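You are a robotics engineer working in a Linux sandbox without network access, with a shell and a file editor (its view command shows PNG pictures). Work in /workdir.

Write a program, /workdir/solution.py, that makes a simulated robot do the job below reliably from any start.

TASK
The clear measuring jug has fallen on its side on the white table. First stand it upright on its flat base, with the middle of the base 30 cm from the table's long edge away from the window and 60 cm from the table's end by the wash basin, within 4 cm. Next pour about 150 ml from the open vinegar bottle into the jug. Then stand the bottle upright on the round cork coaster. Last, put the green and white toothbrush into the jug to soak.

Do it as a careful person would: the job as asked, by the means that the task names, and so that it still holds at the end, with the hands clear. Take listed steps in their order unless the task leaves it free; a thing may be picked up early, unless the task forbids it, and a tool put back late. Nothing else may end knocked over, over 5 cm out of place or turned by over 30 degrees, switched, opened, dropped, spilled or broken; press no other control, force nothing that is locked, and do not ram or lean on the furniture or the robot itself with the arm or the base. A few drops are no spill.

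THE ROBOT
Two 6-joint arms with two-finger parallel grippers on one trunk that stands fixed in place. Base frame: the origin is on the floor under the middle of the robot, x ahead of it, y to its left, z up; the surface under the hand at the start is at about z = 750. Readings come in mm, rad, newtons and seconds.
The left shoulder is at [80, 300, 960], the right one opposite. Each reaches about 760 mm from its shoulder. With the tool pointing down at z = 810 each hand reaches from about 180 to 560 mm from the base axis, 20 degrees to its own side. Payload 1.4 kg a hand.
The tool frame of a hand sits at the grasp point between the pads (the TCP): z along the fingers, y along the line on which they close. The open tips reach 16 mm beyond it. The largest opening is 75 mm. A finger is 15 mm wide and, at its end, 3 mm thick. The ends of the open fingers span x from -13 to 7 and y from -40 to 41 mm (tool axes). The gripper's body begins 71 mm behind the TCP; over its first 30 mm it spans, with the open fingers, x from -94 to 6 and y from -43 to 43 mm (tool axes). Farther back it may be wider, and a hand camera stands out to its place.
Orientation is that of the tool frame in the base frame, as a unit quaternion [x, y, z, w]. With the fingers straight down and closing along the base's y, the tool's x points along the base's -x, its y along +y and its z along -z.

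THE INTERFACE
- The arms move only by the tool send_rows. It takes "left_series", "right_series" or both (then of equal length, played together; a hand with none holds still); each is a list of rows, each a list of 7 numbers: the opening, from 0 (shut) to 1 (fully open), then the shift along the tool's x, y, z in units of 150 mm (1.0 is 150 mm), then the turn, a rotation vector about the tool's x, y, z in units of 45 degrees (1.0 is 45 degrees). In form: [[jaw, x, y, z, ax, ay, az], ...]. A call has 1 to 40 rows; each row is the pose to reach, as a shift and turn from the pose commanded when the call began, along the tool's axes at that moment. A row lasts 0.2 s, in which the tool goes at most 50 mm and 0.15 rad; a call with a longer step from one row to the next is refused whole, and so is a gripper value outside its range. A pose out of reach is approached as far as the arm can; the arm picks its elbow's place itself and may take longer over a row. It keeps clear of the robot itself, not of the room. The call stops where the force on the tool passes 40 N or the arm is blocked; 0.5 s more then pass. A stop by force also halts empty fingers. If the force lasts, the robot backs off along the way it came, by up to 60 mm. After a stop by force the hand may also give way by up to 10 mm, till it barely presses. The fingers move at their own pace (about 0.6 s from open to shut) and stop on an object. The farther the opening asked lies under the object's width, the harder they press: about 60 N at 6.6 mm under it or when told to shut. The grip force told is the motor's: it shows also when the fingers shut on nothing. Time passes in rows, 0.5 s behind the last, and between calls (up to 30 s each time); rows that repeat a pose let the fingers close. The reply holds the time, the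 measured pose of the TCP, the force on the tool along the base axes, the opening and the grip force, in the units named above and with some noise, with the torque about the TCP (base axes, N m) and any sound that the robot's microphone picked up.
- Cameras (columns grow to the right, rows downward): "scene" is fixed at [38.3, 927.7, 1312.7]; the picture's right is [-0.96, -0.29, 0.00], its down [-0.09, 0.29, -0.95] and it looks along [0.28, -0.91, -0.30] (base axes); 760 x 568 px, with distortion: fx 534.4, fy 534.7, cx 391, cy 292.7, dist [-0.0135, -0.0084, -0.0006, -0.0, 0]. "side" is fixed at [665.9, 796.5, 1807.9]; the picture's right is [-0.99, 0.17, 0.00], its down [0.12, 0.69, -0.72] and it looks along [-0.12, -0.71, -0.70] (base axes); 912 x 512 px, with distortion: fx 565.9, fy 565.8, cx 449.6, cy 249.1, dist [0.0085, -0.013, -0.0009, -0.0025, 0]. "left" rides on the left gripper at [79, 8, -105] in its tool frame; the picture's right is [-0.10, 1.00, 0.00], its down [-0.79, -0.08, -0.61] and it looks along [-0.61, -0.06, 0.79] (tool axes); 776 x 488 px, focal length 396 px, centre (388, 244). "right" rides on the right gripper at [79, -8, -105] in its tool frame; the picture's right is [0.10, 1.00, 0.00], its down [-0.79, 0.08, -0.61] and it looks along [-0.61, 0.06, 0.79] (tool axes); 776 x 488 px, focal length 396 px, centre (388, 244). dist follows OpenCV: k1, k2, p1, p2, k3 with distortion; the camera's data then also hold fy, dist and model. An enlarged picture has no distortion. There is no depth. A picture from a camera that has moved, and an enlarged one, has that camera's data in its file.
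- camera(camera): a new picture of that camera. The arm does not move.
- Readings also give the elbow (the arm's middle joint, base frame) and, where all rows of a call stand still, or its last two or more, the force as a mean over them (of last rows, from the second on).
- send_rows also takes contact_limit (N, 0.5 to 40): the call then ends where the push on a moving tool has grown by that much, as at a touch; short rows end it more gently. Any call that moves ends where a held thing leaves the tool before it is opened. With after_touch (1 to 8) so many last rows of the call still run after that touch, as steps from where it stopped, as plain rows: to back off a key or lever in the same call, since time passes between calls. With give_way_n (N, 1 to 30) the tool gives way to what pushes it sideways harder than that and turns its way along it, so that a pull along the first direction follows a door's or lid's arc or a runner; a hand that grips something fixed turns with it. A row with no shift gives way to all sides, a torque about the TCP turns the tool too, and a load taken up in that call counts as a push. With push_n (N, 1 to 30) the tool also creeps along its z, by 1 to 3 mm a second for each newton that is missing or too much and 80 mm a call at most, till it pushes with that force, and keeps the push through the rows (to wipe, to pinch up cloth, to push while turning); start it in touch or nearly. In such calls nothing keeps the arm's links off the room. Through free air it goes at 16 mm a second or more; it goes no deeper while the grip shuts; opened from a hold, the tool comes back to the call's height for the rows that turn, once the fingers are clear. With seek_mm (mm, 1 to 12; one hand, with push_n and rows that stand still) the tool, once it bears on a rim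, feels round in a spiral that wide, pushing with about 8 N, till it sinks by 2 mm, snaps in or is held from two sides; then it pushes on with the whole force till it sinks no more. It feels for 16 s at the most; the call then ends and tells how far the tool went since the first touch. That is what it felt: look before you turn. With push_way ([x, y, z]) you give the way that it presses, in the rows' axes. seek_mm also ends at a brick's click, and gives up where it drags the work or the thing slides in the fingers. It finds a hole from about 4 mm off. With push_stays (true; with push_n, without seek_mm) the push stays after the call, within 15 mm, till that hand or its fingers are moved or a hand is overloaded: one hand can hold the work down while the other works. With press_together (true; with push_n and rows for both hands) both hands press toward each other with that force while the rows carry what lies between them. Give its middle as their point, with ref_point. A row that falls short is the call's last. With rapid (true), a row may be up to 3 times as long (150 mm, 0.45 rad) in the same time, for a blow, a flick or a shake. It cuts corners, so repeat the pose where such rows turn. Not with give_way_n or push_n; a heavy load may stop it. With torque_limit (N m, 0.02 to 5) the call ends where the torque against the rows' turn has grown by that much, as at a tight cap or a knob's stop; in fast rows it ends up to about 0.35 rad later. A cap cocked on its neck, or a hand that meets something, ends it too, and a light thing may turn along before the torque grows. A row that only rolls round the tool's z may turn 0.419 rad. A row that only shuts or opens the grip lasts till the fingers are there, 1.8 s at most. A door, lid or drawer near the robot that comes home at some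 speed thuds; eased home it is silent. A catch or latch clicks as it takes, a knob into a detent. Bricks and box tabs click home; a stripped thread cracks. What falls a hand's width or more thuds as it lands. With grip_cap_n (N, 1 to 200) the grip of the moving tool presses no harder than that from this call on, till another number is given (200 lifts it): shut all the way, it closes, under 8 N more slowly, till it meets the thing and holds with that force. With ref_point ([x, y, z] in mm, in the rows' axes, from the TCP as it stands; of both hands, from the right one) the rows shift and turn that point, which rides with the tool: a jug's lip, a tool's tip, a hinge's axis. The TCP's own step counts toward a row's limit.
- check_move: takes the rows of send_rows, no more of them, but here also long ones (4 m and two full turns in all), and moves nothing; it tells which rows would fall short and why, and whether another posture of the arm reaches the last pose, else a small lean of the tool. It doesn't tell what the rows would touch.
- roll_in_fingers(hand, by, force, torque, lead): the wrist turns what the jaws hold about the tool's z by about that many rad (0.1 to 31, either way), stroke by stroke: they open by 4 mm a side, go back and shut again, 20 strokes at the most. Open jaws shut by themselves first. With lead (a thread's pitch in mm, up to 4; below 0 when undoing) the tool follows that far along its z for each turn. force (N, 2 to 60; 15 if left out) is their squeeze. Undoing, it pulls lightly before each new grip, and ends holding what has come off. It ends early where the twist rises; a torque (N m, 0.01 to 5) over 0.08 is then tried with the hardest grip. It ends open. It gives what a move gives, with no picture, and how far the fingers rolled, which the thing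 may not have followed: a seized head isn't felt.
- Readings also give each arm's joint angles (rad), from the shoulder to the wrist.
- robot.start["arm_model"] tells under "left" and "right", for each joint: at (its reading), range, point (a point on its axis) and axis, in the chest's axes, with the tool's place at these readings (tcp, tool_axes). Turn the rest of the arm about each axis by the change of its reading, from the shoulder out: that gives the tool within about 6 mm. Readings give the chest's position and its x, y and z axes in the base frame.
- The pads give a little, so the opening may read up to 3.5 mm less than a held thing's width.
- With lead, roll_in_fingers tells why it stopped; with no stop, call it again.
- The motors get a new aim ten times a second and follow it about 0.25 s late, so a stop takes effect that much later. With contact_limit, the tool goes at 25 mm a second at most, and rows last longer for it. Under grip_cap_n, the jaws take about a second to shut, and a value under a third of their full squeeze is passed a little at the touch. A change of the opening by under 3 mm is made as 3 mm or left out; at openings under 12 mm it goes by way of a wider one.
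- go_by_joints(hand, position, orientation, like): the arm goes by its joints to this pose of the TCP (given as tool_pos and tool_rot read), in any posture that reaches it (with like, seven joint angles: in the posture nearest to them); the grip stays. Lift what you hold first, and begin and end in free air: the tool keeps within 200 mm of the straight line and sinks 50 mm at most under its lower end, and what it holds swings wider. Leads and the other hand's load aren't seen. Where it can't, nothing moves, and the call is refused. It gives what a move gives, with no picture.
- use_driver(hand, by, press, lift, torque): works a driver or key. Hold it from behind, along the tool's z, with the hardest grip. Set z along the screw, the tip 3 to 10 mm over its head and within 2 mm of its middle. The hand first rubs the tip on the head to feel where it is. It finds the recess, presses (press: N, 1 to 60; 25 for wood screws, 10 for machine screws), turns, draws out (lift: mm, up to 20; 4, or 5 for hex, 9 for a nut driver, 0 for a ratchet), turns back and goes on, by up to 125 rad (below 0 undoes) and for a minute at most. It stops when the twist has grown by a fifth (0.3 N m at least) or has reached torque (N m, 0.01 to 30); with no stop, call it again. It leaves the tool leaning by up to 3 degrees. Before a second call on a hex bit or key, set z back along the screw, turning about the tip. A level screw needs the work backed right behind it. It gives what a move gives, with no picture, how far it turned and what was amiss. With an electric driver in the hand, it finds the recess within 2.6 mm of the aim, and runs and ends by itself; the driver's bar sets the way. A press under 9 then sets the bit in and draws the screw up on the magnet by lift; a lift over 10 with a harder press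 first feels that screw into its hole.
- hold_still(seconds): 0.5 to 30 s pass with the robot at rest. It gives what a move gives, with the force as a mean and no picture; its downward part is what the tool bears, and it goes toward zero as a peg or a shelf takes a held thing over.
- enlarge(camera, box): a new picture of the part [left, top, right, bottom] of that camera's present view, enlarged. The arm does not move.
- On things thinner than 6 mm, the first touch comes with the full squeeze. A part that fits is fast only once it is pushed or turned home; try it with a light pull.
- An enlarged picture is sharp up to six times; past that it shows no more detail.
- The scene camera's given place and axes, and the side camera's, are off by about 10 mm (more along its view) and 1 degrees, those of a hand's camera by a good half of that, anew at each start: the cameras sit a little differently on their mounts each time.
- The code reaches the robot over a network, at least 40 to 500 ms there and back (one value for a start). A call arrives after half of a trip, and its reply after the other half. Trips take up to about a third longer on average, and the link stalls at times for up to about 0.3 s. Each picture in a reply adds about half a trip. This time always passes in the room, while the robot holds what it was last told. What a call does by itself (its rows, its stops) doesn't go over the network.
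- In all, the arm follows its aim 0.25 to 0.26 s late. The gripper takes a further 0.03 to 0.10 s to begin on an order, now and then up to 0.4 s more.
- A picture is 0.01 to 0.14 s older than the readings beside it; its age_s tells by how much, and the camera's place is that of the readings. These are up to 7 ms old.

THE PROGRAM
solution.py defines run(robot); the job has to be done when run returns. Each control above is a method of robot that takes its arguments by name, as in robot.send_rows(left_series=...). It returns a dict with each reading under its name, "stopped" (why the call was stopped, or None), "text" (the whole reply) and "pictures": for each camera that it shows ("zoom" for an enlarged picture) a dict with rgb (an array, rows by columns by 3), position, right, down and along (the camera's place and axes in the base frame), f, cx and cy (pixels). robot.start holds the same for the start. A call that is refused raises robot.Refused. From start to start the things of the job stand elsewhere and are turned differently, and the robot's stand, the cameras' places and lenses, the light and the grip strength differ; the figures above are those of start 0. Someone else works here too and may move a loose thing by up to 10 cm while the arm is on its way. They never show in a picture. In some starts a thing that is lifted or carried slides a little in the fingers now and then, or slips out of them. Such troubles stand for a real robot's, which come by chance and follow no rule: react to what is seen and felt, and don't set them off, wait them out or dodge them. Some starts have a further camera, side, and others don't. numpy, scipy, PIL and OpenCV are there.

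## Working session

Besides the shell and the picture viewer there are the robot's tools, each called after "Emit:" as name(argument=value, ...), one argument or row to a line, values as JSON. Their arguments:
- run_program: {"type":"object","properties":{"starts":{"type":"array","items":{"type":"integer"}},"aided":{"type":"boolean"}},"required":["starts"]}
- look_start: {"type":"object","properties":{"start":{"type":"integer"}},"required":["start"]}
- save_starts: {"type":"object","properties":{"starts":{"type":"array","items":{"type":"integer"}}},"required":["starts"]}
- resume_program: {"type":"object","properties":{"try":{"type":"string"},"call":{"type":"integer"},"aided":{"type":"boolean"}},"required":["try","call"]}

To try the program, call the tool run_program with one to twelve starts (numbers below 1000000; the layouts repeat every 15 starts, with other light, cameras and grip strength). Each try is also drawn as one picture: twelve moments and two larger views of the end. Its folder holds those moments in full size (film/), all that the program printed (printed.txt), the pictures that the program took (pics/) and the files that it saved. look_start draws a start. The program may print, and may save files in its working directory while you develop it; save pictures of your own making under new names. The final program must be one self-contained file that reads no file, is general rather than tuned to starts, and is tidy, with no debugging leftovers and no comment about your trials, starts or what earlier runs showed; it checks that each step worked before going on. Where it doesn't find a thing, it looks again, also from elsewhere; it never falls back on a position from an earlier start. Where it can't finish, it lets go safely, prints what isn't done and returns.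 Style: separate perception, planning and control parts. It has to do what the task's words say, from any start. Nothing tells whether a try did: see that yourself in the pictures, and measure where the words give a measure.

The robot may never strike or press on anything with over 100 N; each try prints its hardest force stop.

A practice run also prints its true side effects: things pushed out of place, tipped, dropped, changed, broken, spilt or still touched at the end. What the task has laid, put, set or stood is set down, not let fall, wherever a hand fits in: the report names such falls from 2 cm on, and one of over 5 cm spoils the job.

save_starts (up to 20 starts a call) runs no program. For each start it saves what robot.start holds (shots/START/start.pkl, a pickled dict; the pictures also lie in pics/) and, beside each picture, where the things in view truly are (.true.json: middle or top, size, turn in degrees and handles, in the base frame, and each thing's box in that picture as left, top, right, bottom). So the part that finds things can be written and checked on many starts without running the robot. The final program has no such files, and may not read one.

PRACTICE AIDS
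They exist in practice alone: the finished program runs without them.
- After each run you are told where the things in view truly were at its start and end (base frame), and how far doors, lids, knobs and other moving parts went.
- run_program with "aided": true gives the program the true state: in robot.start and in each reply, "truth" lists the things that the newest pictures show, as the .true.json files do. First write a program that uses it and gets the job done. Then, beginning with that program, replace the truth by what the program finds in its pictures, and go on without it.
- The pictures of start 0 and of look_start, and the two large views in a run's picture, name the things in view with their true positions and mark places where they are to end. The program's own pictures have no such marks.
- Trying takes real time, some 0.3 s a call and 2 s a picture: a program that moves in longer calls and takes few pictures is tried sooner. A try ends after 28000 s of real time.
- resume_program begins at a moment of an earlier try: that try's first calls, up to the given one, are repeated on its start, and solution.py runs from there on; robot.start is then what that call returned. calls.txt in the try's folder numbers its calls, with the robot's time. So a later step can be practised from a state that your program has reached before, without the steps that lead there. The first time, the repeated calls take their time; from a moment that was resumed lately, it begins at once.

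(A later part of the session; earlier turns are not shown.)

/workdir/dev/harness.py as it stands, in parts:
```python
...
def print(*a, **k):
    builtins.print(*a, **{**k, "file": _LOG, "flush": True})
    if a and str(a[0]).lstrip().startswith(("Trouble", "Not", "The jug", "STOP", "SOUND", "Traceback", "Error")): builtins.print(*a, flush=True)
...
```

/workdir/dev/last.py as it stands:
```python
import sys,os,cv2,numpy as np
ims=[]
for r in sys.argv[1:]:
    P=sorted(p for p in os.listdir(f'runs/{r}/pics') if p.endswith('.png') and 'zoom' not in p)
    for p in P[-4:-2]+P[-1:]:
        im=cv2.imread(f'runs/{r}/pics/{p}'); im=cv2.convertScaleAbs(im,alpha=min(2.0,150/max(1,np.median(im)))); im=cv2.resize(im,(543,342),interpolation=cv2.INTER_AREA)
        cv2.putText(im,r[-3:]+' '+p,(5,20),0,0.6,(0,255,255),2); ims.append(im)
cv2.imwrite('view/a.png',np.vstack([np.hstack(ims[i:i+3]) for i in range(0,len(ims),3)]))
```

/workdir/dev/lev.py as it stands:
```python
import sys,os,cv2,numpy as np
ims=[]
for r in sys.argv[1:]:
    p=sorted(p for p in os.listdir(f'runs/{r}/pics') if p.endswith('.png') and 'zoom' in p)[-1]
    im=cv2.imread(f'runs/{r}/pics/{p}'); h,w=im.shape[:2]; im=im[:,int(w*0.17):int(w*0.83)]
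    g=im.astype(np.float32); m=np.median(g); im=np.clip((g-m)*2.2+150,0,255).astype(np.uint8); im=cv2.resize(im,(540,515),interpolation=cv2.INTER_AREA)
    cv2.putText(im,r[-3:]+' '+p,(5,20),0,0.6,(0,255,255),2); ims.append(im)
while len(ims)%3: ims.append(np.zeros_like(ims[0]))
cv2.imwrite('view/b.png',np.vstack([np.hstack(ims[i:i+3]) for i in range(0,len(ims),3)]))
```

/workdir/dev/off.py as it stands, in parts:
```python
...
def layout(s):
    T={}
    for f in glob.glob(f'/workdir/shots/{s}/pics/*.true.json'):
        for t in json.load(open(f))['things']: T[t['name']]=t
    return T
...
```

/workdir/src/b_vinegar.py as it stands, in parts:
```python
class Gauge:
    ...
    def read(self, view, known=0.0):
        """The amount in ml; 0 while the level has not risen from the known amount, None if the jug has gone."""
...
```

View /workdir/view/a.png

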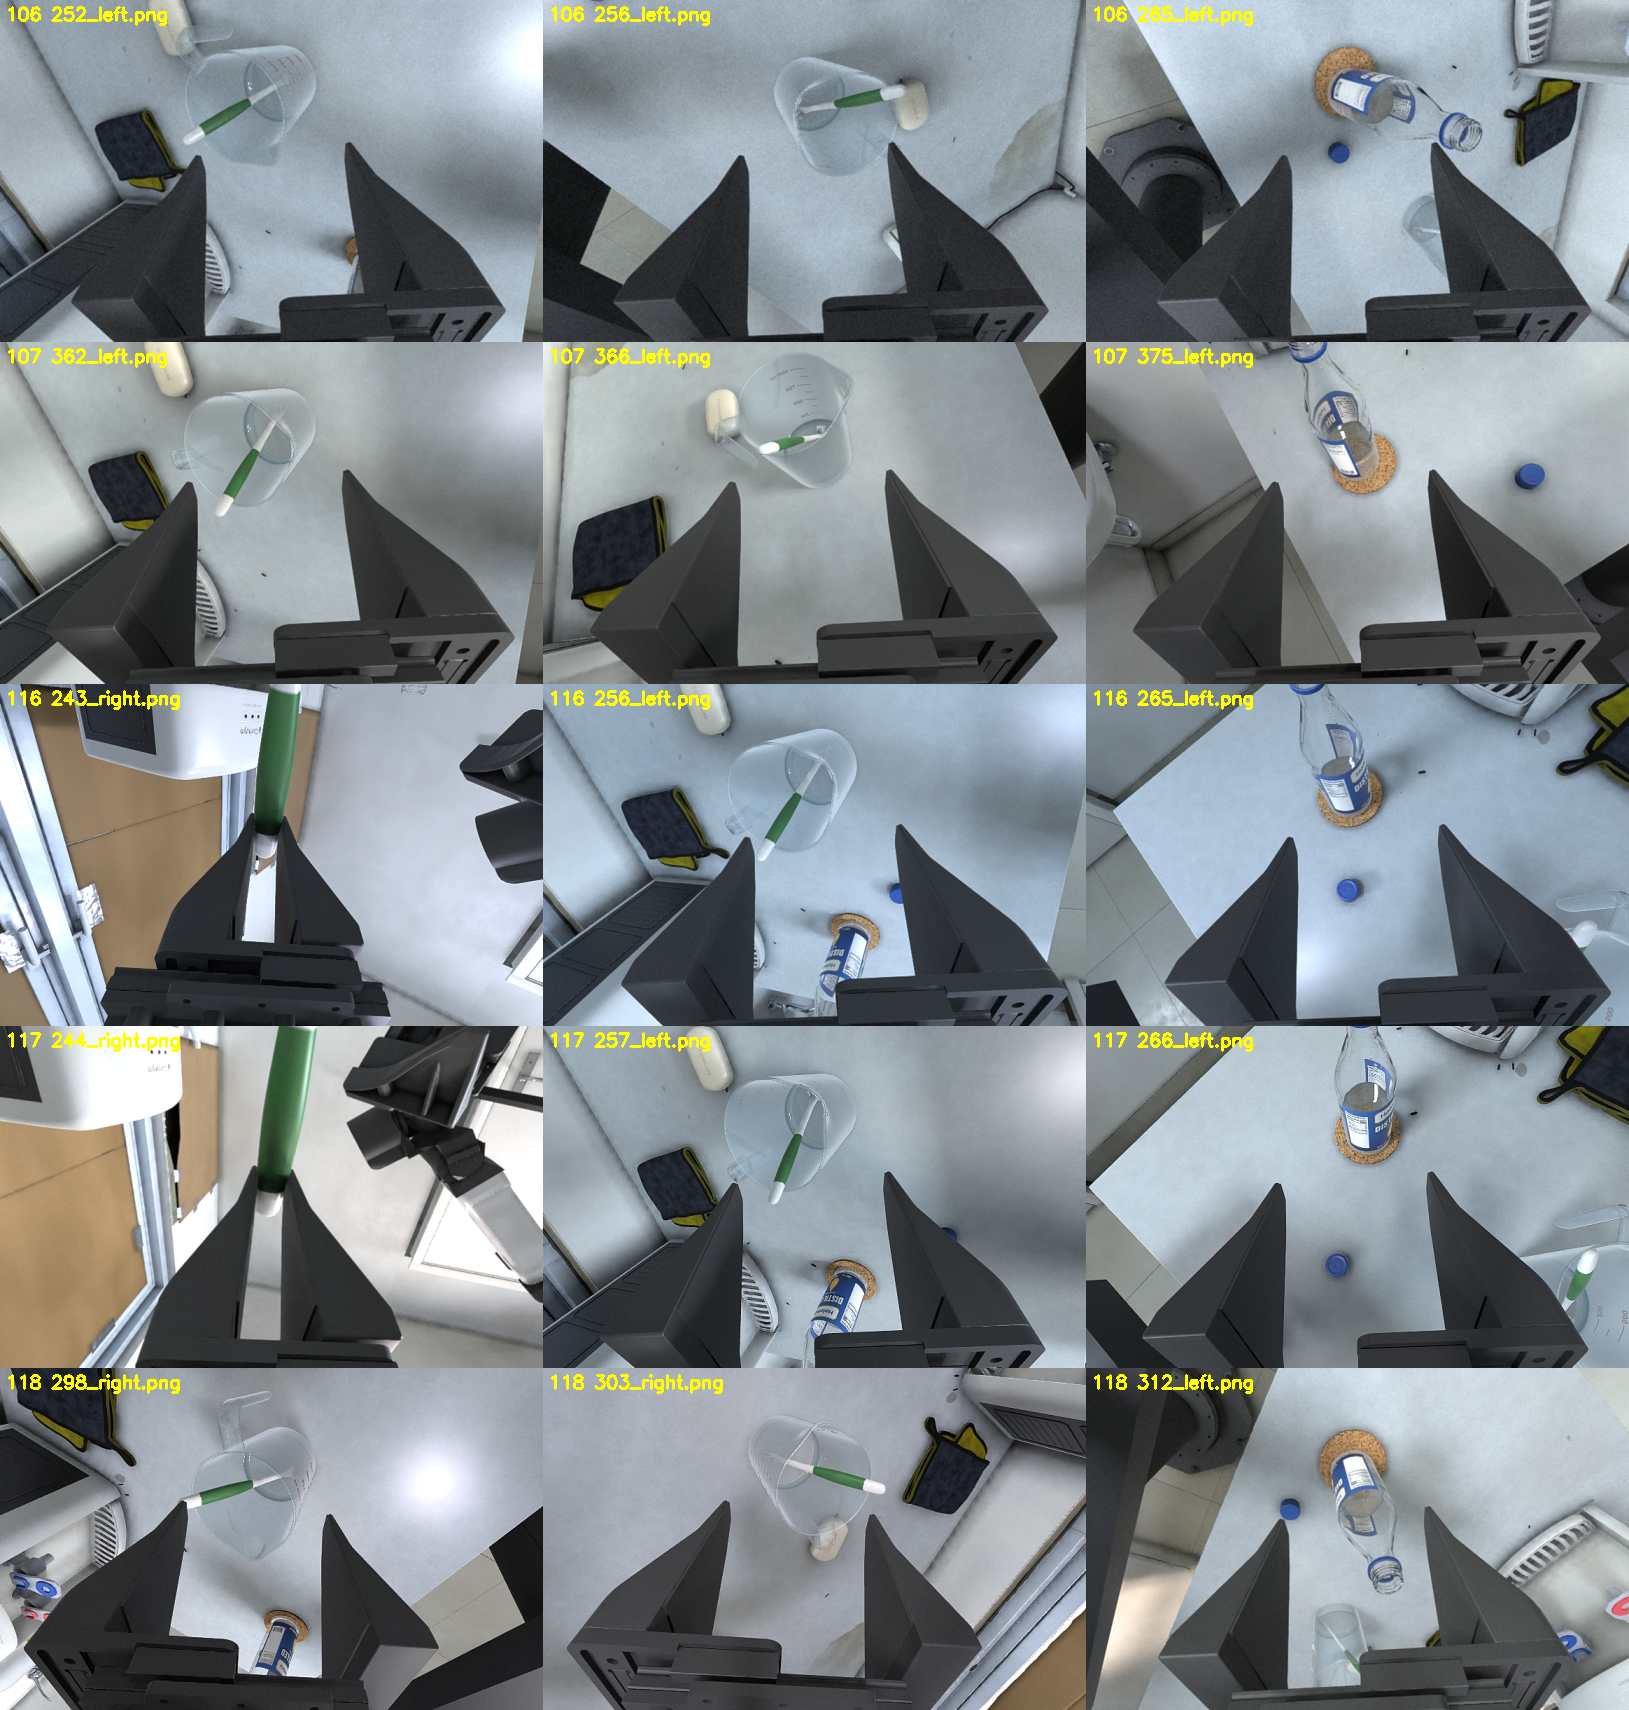

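View /workdir/view/b.png

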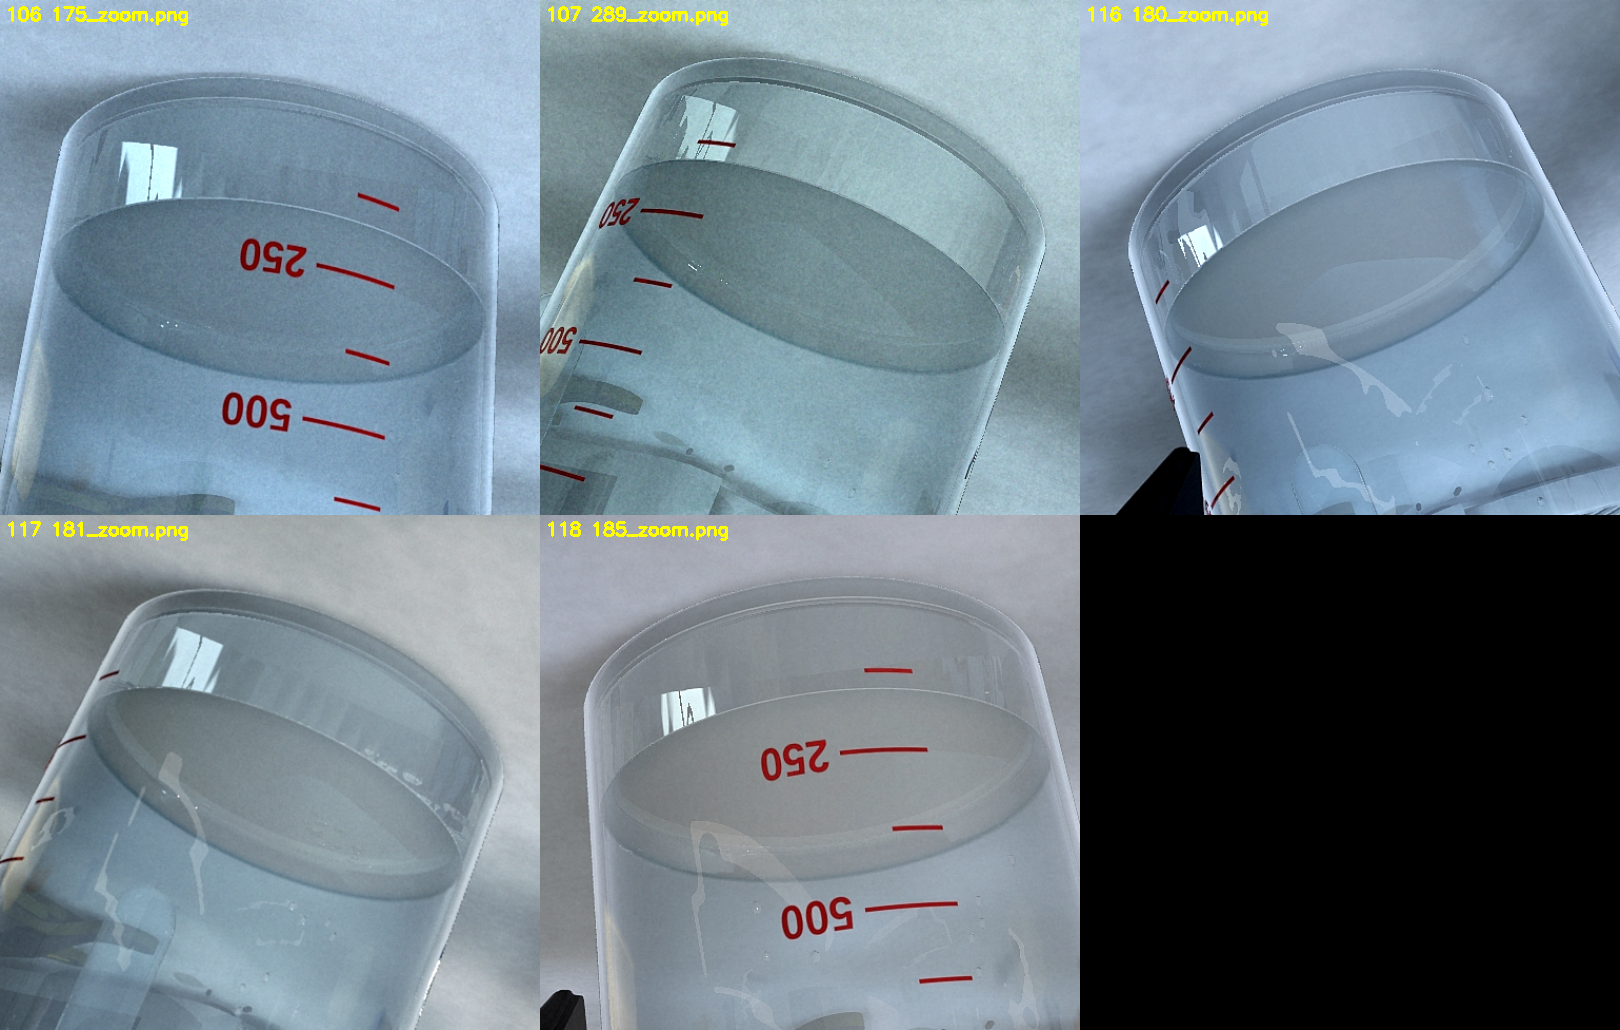

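Emit:
run_program(
  starts=[126,127,128,129,119],
)

```text
start 126: the program ran to its end; ended at 608 s after 266 calls; force stops 0; side effects: none; picture: runs/042_start126/film.png
truly, at the start (base frame, mm): measuring jug middle [371.0, -126.0, 803.0], turned -90.0 degrees; white table top [670.0, -90.0, 750.0], turned -90.0 degrees; vinegar bottle middle [376.0, 342.0, 866.0], turned 152.0 degrees; coaster middle [494.0, 325.0, 753.0], turned 168.0 degrees; old toothbrush middle [317.0, -120.0, 758.0], turned 142.0 degrees; spray bottle trigger middle [430.0, -309.0, 975.0], turned to -0.0 degrees (shut 0.0, open 20.0); spray bottle middle [465.0, -321.0, 885.0], turned -20.0 degrees; dry dropping middle [561.0, 328.0, 752.0], turned -35.0 degrees; blue cold water paddle middle [700.0, 348.0, 950.0], turned to -0.0 degrees (shut 0.0, open 20.0); lid middle [280.0, 319.0, 759.0], turned -90.0 degrees; dry dropping middle [706.0, 273.0, 751.0], turned -155.0 degrees; red hot water paddle middle [704.0, 451.0, 950.0], turned to -0.0 degrees (shut 0.0, open 20.0); drip tray grille middle [732.0, 402.0, 778.0], turned -92.0 degrees; bar of soap middle [599.0, -70.0, 765.0], turned -90.0 degrees; drip tray middle [732.0, 402.0, 768.0], turned -92.0 degrees; dry dropping middle [600.0, -24.0, 751.0], turned -110.0 degrees
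truly, at the end (base frame, mm): measuring jug middle [482.0, 39.0, 822.0], turned 2.0 degrees; white table top [670.0, -90.0, 750.0], turned -90.0 degrees; vinegar bottle middle [494.0, 324.0, 872.0], turned 159.0 degrees; coaster middle [494.0, 324.0, 753.0], turned 168.0 degrees; old toothbrush middle [467.0, 48.0, 838.0], turned -99.0 degrees; spray bottle trigger middle [430.0, -309.0, 975.0], turned to -0.0 degrees (shut 0.0, open 20.0); spray bottle middle [465.0, -321.0, 885.0], turned -20.0 degrees; blue cold water paddle middle [700.0, 348.0, 950.0], turned to -0.0 degrees (shut 0.0, open 20.0); lid middle [280.0, 319.0, 759.0], turned -90.0 degrees
truly, parts that move: spray bottle trigger turns from 0 (shut) to 20 (open) degrees: -0 at the start, -0 to -0 on the way, -0 at the end; blue cold water paddle turns from 0 (shut) to 20 (open) degrees: -0 at the start, -0 to -0 on the way, -0 at the end; red hot water paddle turns from 0 (shut) to 20 (open) degrees: -0 at the start, -0 to -0 on the way, -0 at the end
Trouble: the right arm was stopped: stopped in row 8 (right hand): the held thing left the tool; the commanded pose is now the measured one
The jug holds about 150 ml.

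start 127: the program ran to its end; ended at 915 s after 367 calls; force stops 0; side effects: none; picture: runs/042_start127/film.png
truly, at the start (base frame, mm): measuring jug middle [473.0, -283.0, 798.0], turned -81.0 degrees; vinegar bottle middle [345.0, 30.0, 866.0], turned -10.0 degrees; coaster middle [471.0, 245.0, 753.0], turned 5.0 degrees; old toothbrush middle [299.0, -281.0, 758.0], turned 60.0 degrees; spray bottle trigger middle [457.0, -508.0, 975.0], turned to -0.0 degrees (shut 0.0, open 20.0); lid middle [306.0, 120.0, 759.0], turned -90.0 degrees; spray bottle middle [492.0, -520.0, 885.0], turned -20.0 degrees; bar of soap middle [699.0, -220.0, 765.0], turned -90.0 degrees; red hot water paddle middle [804.0, 301.0, 950.0], turned to -0.0 degrees (shut 0.0, open 20.0); blue cold water paddle middle [800.0, 198.0, 950.0], turned to -0.0 degrees (shut 0.0, open 20.0)
truly, at the end (base frame, mm): measuring jug middle [564.0, -118.0, 822.0], turned -49.0 degrees; vinegar bottle middle [476.0, 240.0, 872.0], turned 20.0 degrees; coaster middle [477.0, 245.0, 753.0], turned 5.0 degrees; old toothbrush middle [562.0, -100.0, 838.0], turned -140.0 degrees; spray bottle trigger middle [457.0, -508.0, 975.0], turned to -0.0 degrees (shut 0.0, open 20.0)
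truly, parts that move: spray bottle trigger turns from 0 (shut) to 20 (open) degrees: -0 at the start, -0 to -0 on the way, -0 at the end; red hot water paddle turns from 0 (shut) to 20 (open) degrees: -0 at the start, -0 to -0 on the way, -0 at the end; blue cold water paddle turns from 0 (shut) to 20 (open) degrees: -0 at the start, -0 to -0 on the way, -0 at the end
Trouble: the left arm was stopped: stopped in row 7 (left hand): the held thing left the tool; the commanded pose is now the measured one
Trouble: the jug is no longer where it was
The jug holds about 166 ml.

start 128: the program ran to its end; ended at 594 s after 230 calls; force stops 0; side effects: none; picture: runs/042_start128/film.png
truly, at the start (base frame, mm): measuring jug middle [411.0, -191.0, 801.0], turned -98.0 degrees; white table top [720.0, -190.0, 750.0], turned -90.0 degrees; vinegar bottle middle [337.0, 113.0, 866.0], turned -39.0 degrees; coaster middle [455.0, 444.0, 753.0], turned 118.0 degrees; old toothbrush middle [397.0, -234.0, 758.0], turned -11.0 degrees; spray bottle trigger middle [480.0, -368.0, 975.0], turned to -0.0 degrees (shut 0.0, open 20.0); lid middle [330.0, 260.0, 759.0], turned -90.0 degrees; spray bottle middle [515.0, -380.0, 885.0], turned -20.0 degrees; dry dropping middle [611.0, 228.0, 752.0], turned -35.0 degrees; bar of soap middle [649.0, -170.0, 765.0], turned -90.0 degrees; blue cold water paddle middle [750.0, 248.0, 950.0], turned to -0.0 degrees (shut 0.0, open 20.0); red hot water paddle middle [754.0, 351.0, 950.0], turned to -0.0 degrees (shut 0.0, open 20.0); drip tray grille middle [782.0, 302.0, 778.0], turned -92.0 degrees; drip tray middle [782.0, 302.0, 768.0], turned -92.0 degrees
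truly, at the end (base frame, mm): measuring jug middle [512.0, -58.0, 822.0], turned -40.0 degrees; white table top [720.0, -190.0, 750.0], turned -90.0 degrees; vinegar bottle middle [460.0, 438.0, 872.0], turned 91.0 degrees; coaster middle [456.0, 444.0, 753.0], turned 118.0 degrees; old toothbrush middle [504.0, -58.0, 838.0], turned 112.0 degrees; spray bottle trigger middle [480.0, -368.0, 975.0], turned to -0.0 degrees (shut 0.0, open 20.0); spray bottle middle [515.0, -380.0, 885.0], turned -20.0 degrees; lid middle [330.0, 260.0, 759.0], turned -90.0 degrees
truly, parts that move: spray bottle trigger turns from 0 (shut) to 20 (open) degrees: -0 at the start, -0 to -0 on the way, -0 at the end; blue cold water paddle turns from 0 (shut) to 20 (open) degrees: -0 at the start, -0 to -0 on the way, -0 at the end; red hot water paddle turns from 0 (shut) to 20 (open) degrees: -0 at the start, -0 to -0 on the way, -0 at the end
The jug holds about 148 ml.

start 129: the program ran to its end; ended at 824 s after 366 calls; force stops 0; side effects: none; picture: runs/042_start129/film.png
truly, at the start (base frame, mm): measuring jug middle [473.0, -83.0, 798.0], turned -81.0 degrees; white table top [770.0, -40.0, 750.0], turned -90.0 degrees; vinegar bottle middle [464.0, 246.0, 866.0], turned 79.0 degrees; coaster middle [350.0, 503.0, 753.0], turned -110.0 degrees; old toothbrush middle [310.0, -90.0, 758.0], turned 97.0 degrees; lid middle [292.0, 320.0, 759.0], turned -90.0 degrees; spray bottle trigger middle [443.0, -308.0, 975.0], turned to -0.0 degrees (shut 0.0, open 20.0); spray bottle middle [478.0, -320.0, 885.0], turned -20.0 degrees; bar of soap middle [699.0, -20.0, 765.0], turned -90.0 degrees
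truly, at the end (base frame, mm): measuring jug middle [562.0, 112.0, 822.0], turned 38.0 degrees; white table top [770.0, -40.0, 750.0], turned -90.0 degrees; vinegar bottle middle [353.0, 500.0, 872.0], turned -64.0 degrees; coaster middle [353.0, 506.0, 753.0], turned -110.0 degrees; old toothbrush middle [555.0, 95.0, 838.0], turned 122.0 degrees; spray bottle trigger middle [443.0, -308.0, 975.0], turned to -0.0 degrees (shut 0.0, open 20.0); spray bottle middle [478.0, -320.0, 885.0], turned -20.0 degrees; lid middle [292.0, 320.0, 759.0], turned -90.0 degrees
truly, parts that move: spray bottle trigger turns from 0 (shut) to 20 (open) degrees: -0 at the start, -0 to -0 on the way, -0 at the end; blue cold water paddle turns from 0 (shut) to 20 (open) degrees: -0 at the start, -0 to -0 on the way, -0 at the end; red hot water paddle turns from 0 (shut) to 20 (open) degrees: -0 at the start, -0 to -0 on the way, -0 at the end
The jug holds about 140 ml.

start 119: the program ran to its end; ended at 782 s after 338 calls; force stops 0; side effects: none; picture: runs/042_start119/film.png
truly, at the start (base frame, mm): measuring jug middle [423.0, -133.0, 798.0], turned -81.0 degrees; white table top [720.0, -90.0, 750.0], turned -90.0 degrees; vinegar bottle middle [467.0, 200.0, 866.0], turned -47.0 degrees; coaster middle [432.0, 462.0, 753.0], turned 87.0 degrees; old toothbrush middle [304.0, 5.0, 758.0], turned -125.0 degrees; spray bottle middle [515.0, -235.0, 885.0], turned -20.0 degrees; spray bottle trigger middle [480.0, -223.0, 975.0], turned to -0.0 degrees (shut 0.0, open 20.0); lid middle [330.0, 404.0, 759.0], turned -90.0 degrees; dry dropping middle [611.0, 328.0, 752.0], turned -35.0 degrees; blue cold water paddle middle [750.0, 348.0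, 950.0], turned to -0.0 degrees (shut 0.0, open 20.0); bar of soap middle [649.0, -70.0, 765.0], turned -90.0 degrees; red hot water paddle middle [754.0, 451.0, 950.0], turned to -0.0 degrees (shut 0.0, open 20.0); drip tray grille middle [782.0, 402.0, 778.0], turned -92.0 degrees; dispenser plug middle [670.0, -625.0, 930.0], turned 180.0 degrees; drip tray middle [782.0, 402.0, 768.0], turned -92.0 degrees
truly, at the end (base frame, mm): measuring jug middle [515.0, 46.0, 822.0], turned -6.0 degrees; white table top [720.0, -90.0, 750.0], turned -90.0 degrees; vinegar bottle middle [434.0, 460.0, 872.0], turned -6.0 degrees; coaster middle [433.0, 463.0, 753.0], turned 87.0 degrees; old toothbrush middle [505.0, 57.0, 838.0], turned -120.0 degrees; spray bottle trigger middle [480.0, -223.0, 975.0], turned to -0.0 degrees (shut 0.0, open 20.0); spray bottle middle [515.0, -235.0, 885.0], turned -20.0 degrees
truly, parts that move: spray bottle trigger turns from 0 (shut) to 20 (open) degrees: -0 at the start, -0 to -0 on the way, -0 at the end; blue cold water paddle turns from 0 (shut) to 20 (open) degrees: -0 at the start, -0 to -0 on the way, -0 at the end; red hot water paddle turns from 0 (shut) to 20 (open) degrees: -0 at the start, -0 to -0 on the way, -0 at the end
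Trouble: the jug is no longer where it was
Trouble: the jug is no longer where it was
The jug holds about 144 ml.
```

View /workdir/runs/041_start107/film.png

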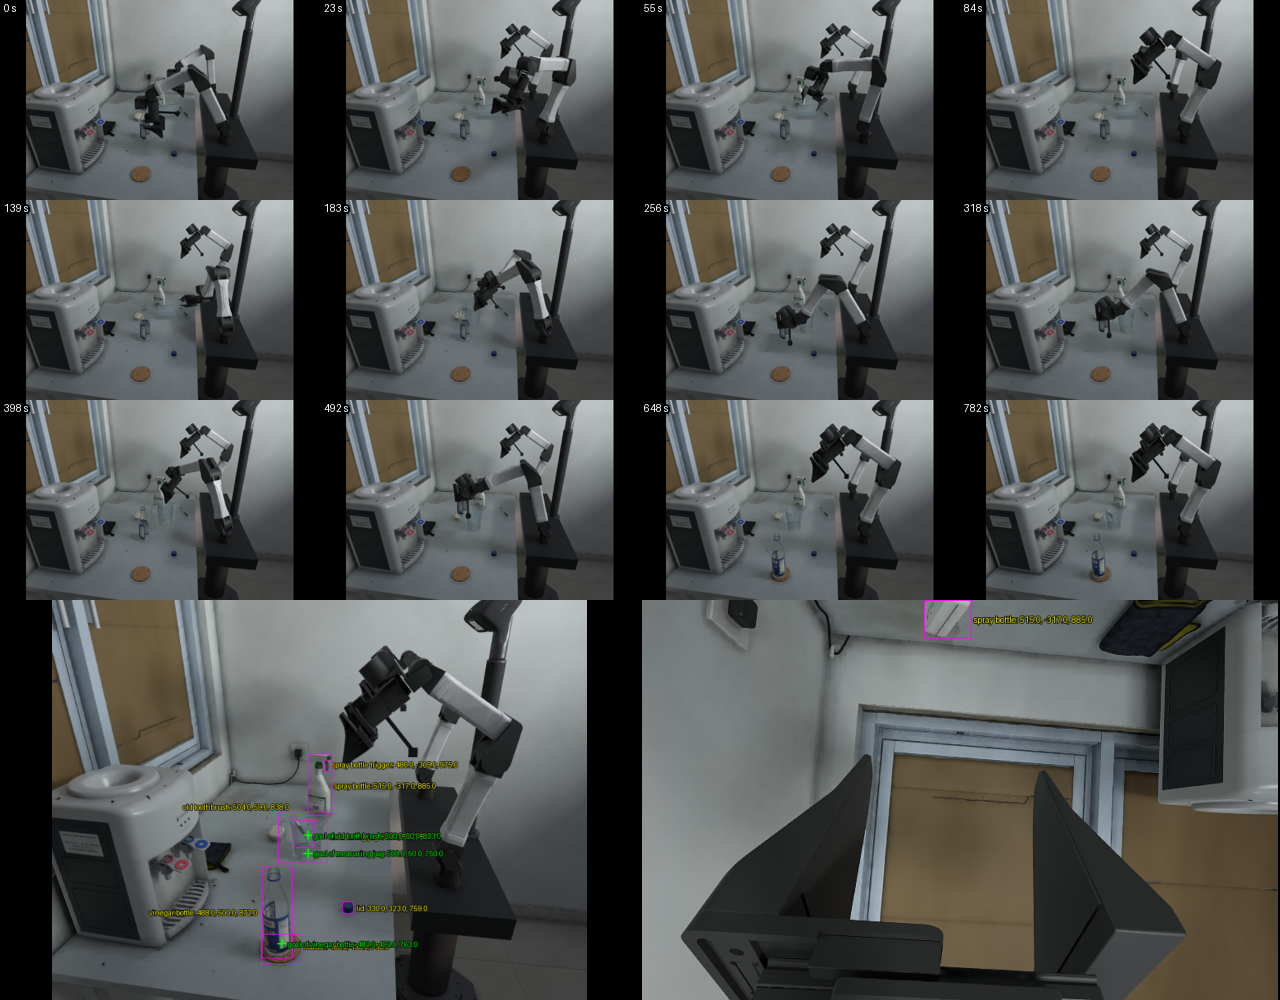

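```bash
cd /workdir; for r in 041_start107 040_start115; do ls runs/$r/pics | grep png | grep -v zoom | tr '\n' ' ' | sed 's/.png//g'; echo; done
```

```text
000_left 000_right 000_scene 000_side 015_left 019_left 022_left 028_left 032_left 035_left 039_left 043_left 048_right 052_right 055_right 059_right 063_right 067_right 070_right 077_left 083_left 091_left 101_right 103_left 116_left 121_left 126_left 129_left 136_left 142_right 144_left 151_right 155_right 160_right 168_right 170_left 184_left 188_left 193_left 196_left 203_left 209_right 211_left 223_left 228_left 233_left 236_left 242_left 248_right 251_right 298_right 300_left 313_left 317_left 323_right 327_right 331_right 335_right 342_right 347_left 349_right 362_left 366_left 371_left 375_left 
000_left 000_right 000_scene 000_side 015_left 019_left 022_left 028_left 032_left 035_left 039_left 043_left 048_right 052_right 056_right 060_right 064_right 068_right 071_right 078_left 082_left 089_left 096_right 099_left 112_left 116_left 122_left 126_left 133_left 138_right 142_right 185_right 187_left 201_left 205_left 211_right 215_right 221_left 224_left 232_right 236_right 241_left 247_left 254_left 261_right 263_left 275_left 279_left 284_left 288_left 
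```

```bash
cd /workdir; python3 dev/last.py 042_start{126,127,128,129,119}; python3 dev/lev.py 042_start{126,127,128,129,119}; python3 - <<'E'
import numpy as np
for n,m,yaw,t in [(126,(482,39),2,(670,-90)),(127,(564,-118),-49,(770,-240)),(128,(512,-58),-40,(720,-190)),(129,(562,112),38,(770,-40)),(119,(515,46),-6,(720,-90))]:
    b=np.array(m)-14.5*np.array([np.cos(np.radians(yaw)),np.sin(np.radians(yaw))]); print(n,np.round(b-np.array(t)-[-220,140],1))
E
python3 - <<'E'
exec(open('/workdir/dev/off.py').read())
print({k:v['centre'] if 'centre' in v else v for k,v in layout(7).items() if 'table' in k or 'soap' in k})
E
for r in 042_start126 042_start127 042_start129 042_start119; do echo $r; grep -n go_by runs/$r/calls.txt; ls runs/$r/pics | grep png | grep -v zoom | tail -n +20 | tr '\n' ' ' | sed 's/.png//g;s/_left/l/g;s/_right/r/g'; echo; done
```

```text
126 [ 17.5 -11.5]
127 [ 4.5 -7.1]
128 [0.9 1.3]
129 [0.6 3.1]
119 [ 0.6 -2.5]
{'white table': {'name': 'white table', 'top': [770.0, -240.0, 750.0], 'size': [600.0, 520.0], 'yaw': -90.0}, 'bar of soap': [699.0, -220.0, 765.0]}
042_start126
192:192 444.3 s go_by_joints
077l 080l 087l 096r 098l 111l 116l 122l 126l 133l 138r 142r 187r 189l 202l 207l 212r 217r 220r 229r 237l 242l 246l 250l 256r 260r 263r 271r 276l 278r 292l 297l 301l 305l 
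042_start127
109:109 269.9 s go_by_joints
078l 081l 090l 097r 100l 113r 117r 123l 126l 138l 148r 153r 159l 163l 168l 171l 178l 183r 185l 192r 196r 201r 209r 211l 224l 228l 234l 239l 249l 255r 257l 269r 273r 279l 282l 291l 296r 299r 342r 344l 357l 361l 367r 371r 374r 381r 388l 390r 404r 408r 413l 
042_start129
075l 078l 085l 095r 097l 110l 115l 120l 123l 130l 136r 140r 186r 189l 202l 207l 211l 215l 220l 225r 230r 234r 239r 243r 247r 252r 257l 261l 266l 270l 275r 280r 284r 288r 294l 298l 302l 308l 312l 319l 327r 329l 342l 346l 351r 356r 362l 366l 374l 379r 381l 397l 401l 405l 409l 
042_start119
076l 081l 089r 094r 100l 104l 112l 122r 124l 137l 142l 147l 150l 157l 162r 164l 171r 175r 183r 185l 199l 203l 207l 211l 220l 227r 229l 241l 245l 250l 253l 259l 265r 268r 307r 309l 322l 326l 331l 336r 340r 347r 353l 355r 367l 372l 376l 380l 
```

View /workdir/view/a.png

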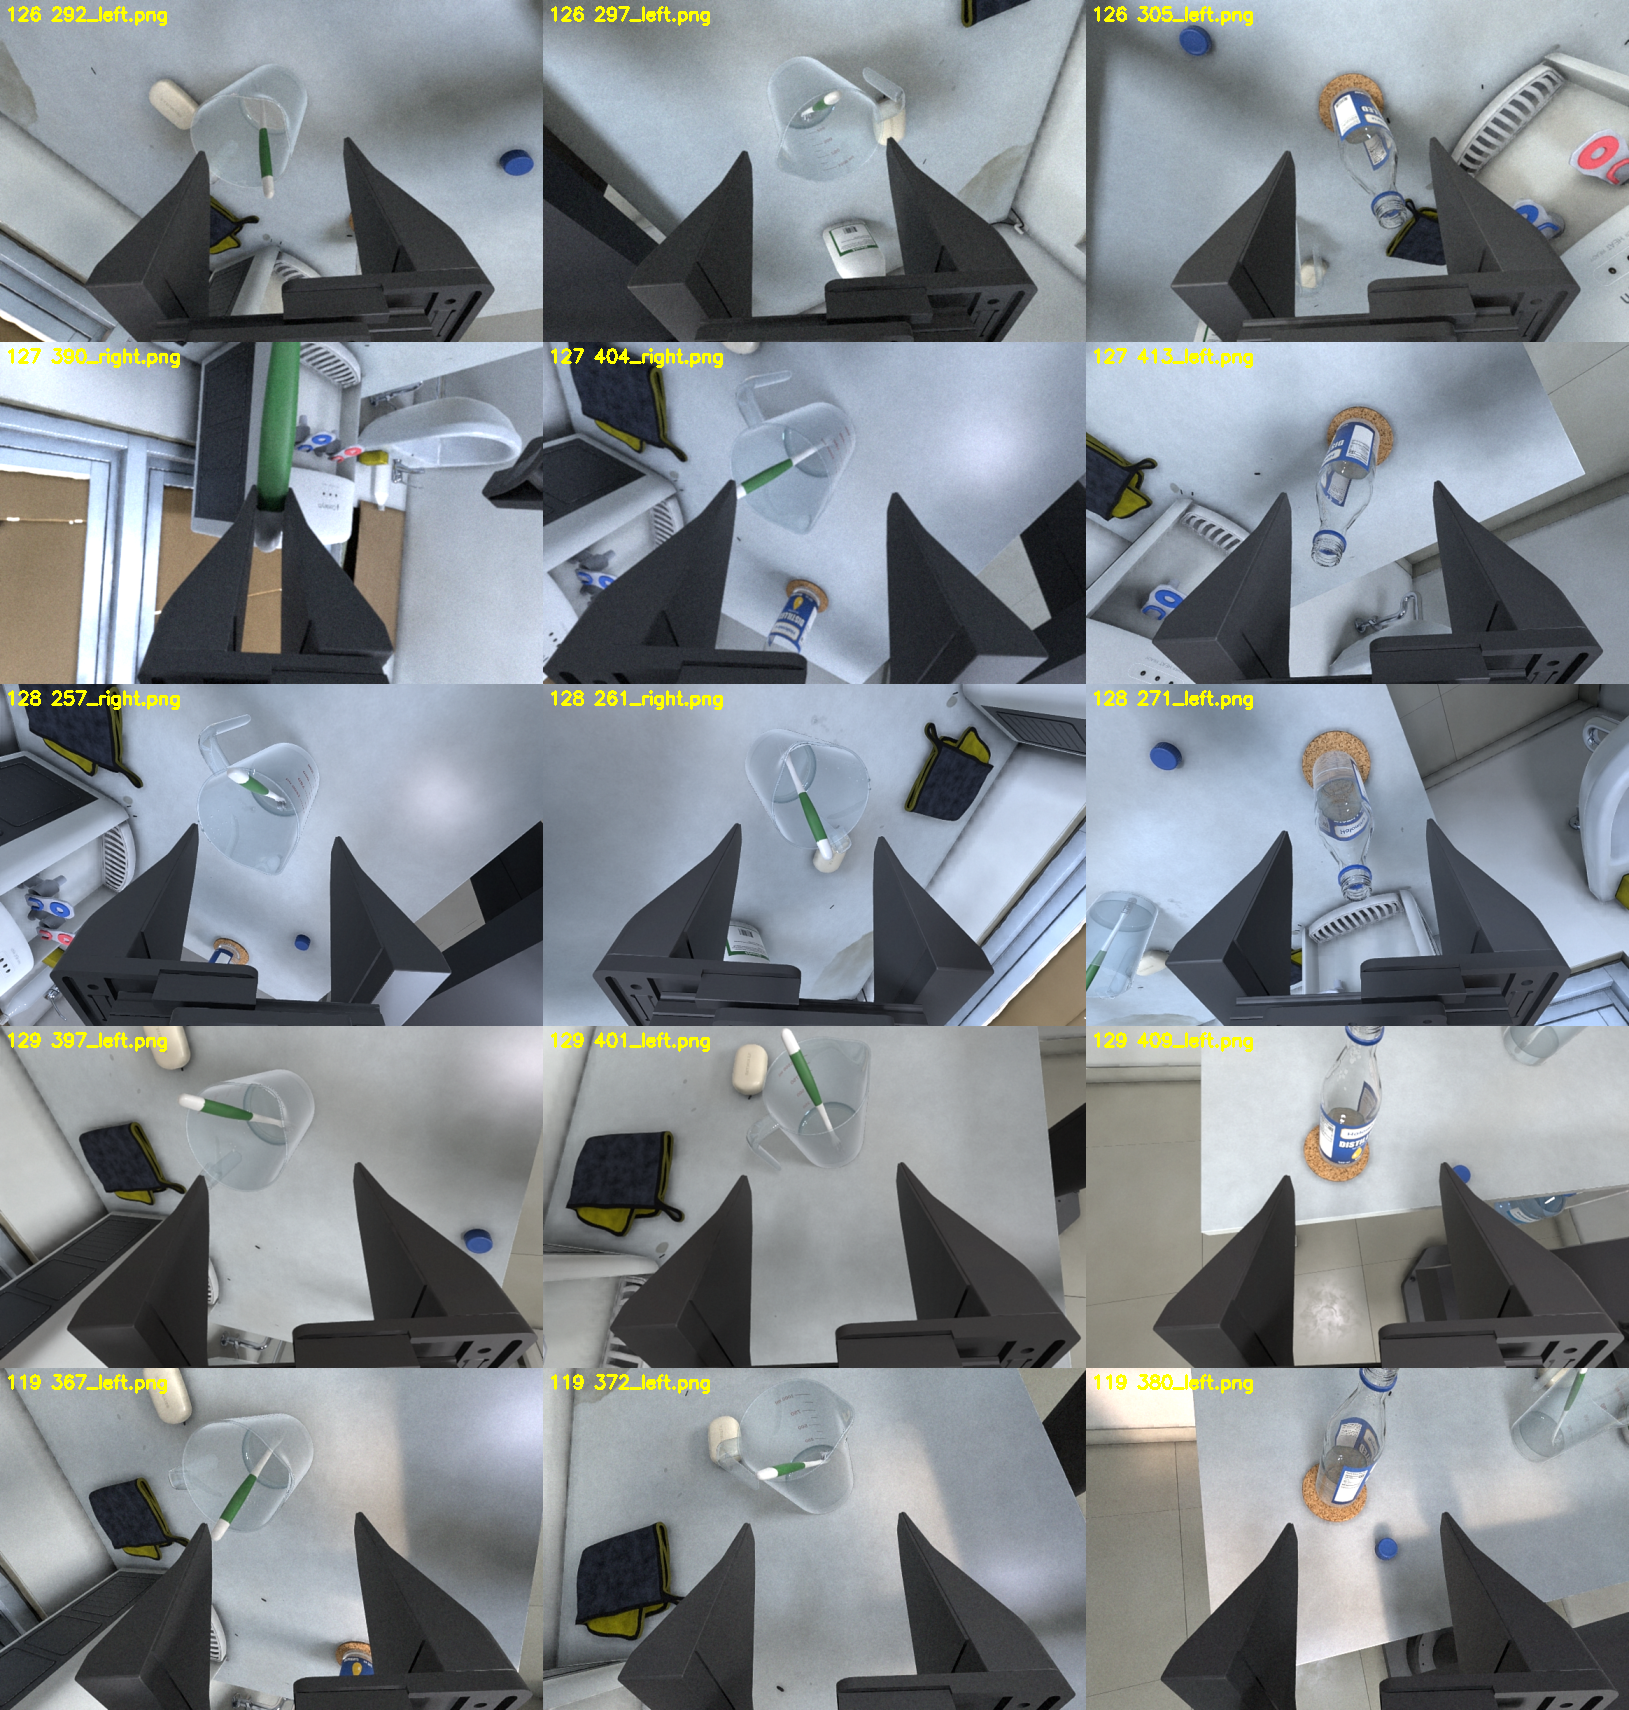

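View /workdir/view/b.png

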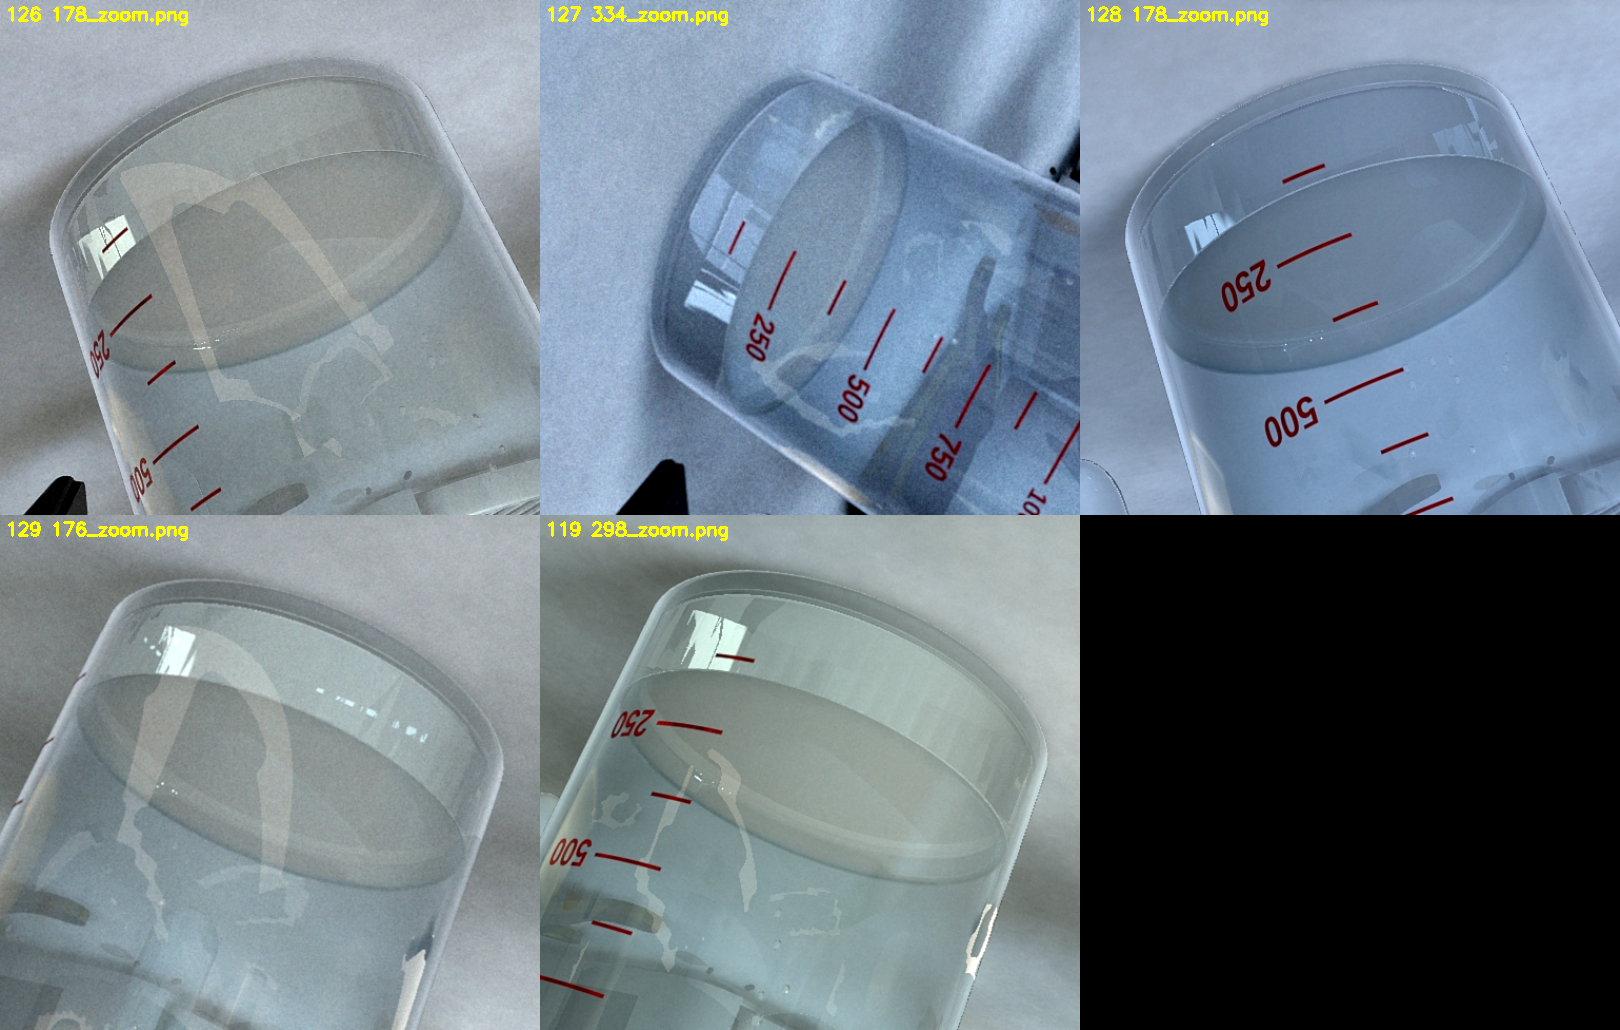

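```bash
cd /workdir; cat > dev/m3.py <<'E'
import sys, cv2, numpy as np, glob
ims=[]
for a in sys.argv[1:]:
    run,n=a.split(':'); f=glob.glob(f'runs/*start{run}/pics/{n}_*.png')[-1]
    im=cv2.imread(f); im=cv2.convertScaleAbs(im,alpha=min(2.0,150/max(1,np.median(im))))
    im=cv2.resize(im,(466,293),interpolation=cv2.INTER_AREA); cv2.putText(im,run+' '+f.split('/')[-1][:-4],(5,20),0,0.6,(0,255,255),2); ims.append(im)
while len(ims)%4: ims.append(np.zeros_like(ims[0]))
cv2.imwrite('view/a.png',np.vstack([np.hstack(ims[i:i+4]) for i in range(0,len(ims),4)]))
E
python3 dev/m3.py 126:220 126:229 126:237 126:242 127:126 127:138 127:148 127:153 127:171 127:178 127:183 127:185 129:202 129:207 129:211 129:215 129:298 129:302 129:308 129:319; sed -n 100,116p runs/042_start127/calls.txt | tr '\n' ';'; echo; sed -n 184,196p runs/042_start126/calls.txt | tr '\n' ';'
```

```text
100 251.3 s hold_still;101 251.5 s camera;102 255.3 s send_rows;103 256.9 s send_rows;104 258.5 s send_rows;105 260.1 s send_rows;106 262.3 s send_rows;107 266.1 s send_rows;108 268.4 s send_rows;109 269.9 s go_by_joints;110 271.2 s hold_still;111 271.5 s camera;112 274.7 s send_rows;113 276.7 s send_rows;114 279.3 s send_rows;115 282.7 s send_rows;116 286.7 s send_rows;
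184 429.7 s send_rows;185 430.8 s hold_still;186 431.0 s camera;187 436.1 s send_rows;188 437.8 s send_rows;189 439.8 s send_rows;190 441.3 s send_rows;191 443.5 s send_rows;192 444.3 s go_by_joints;193 445.5 s hold_still;194 445.6 s camera;195 447.6 s send_rows;196 450.0 s send_rows;
```

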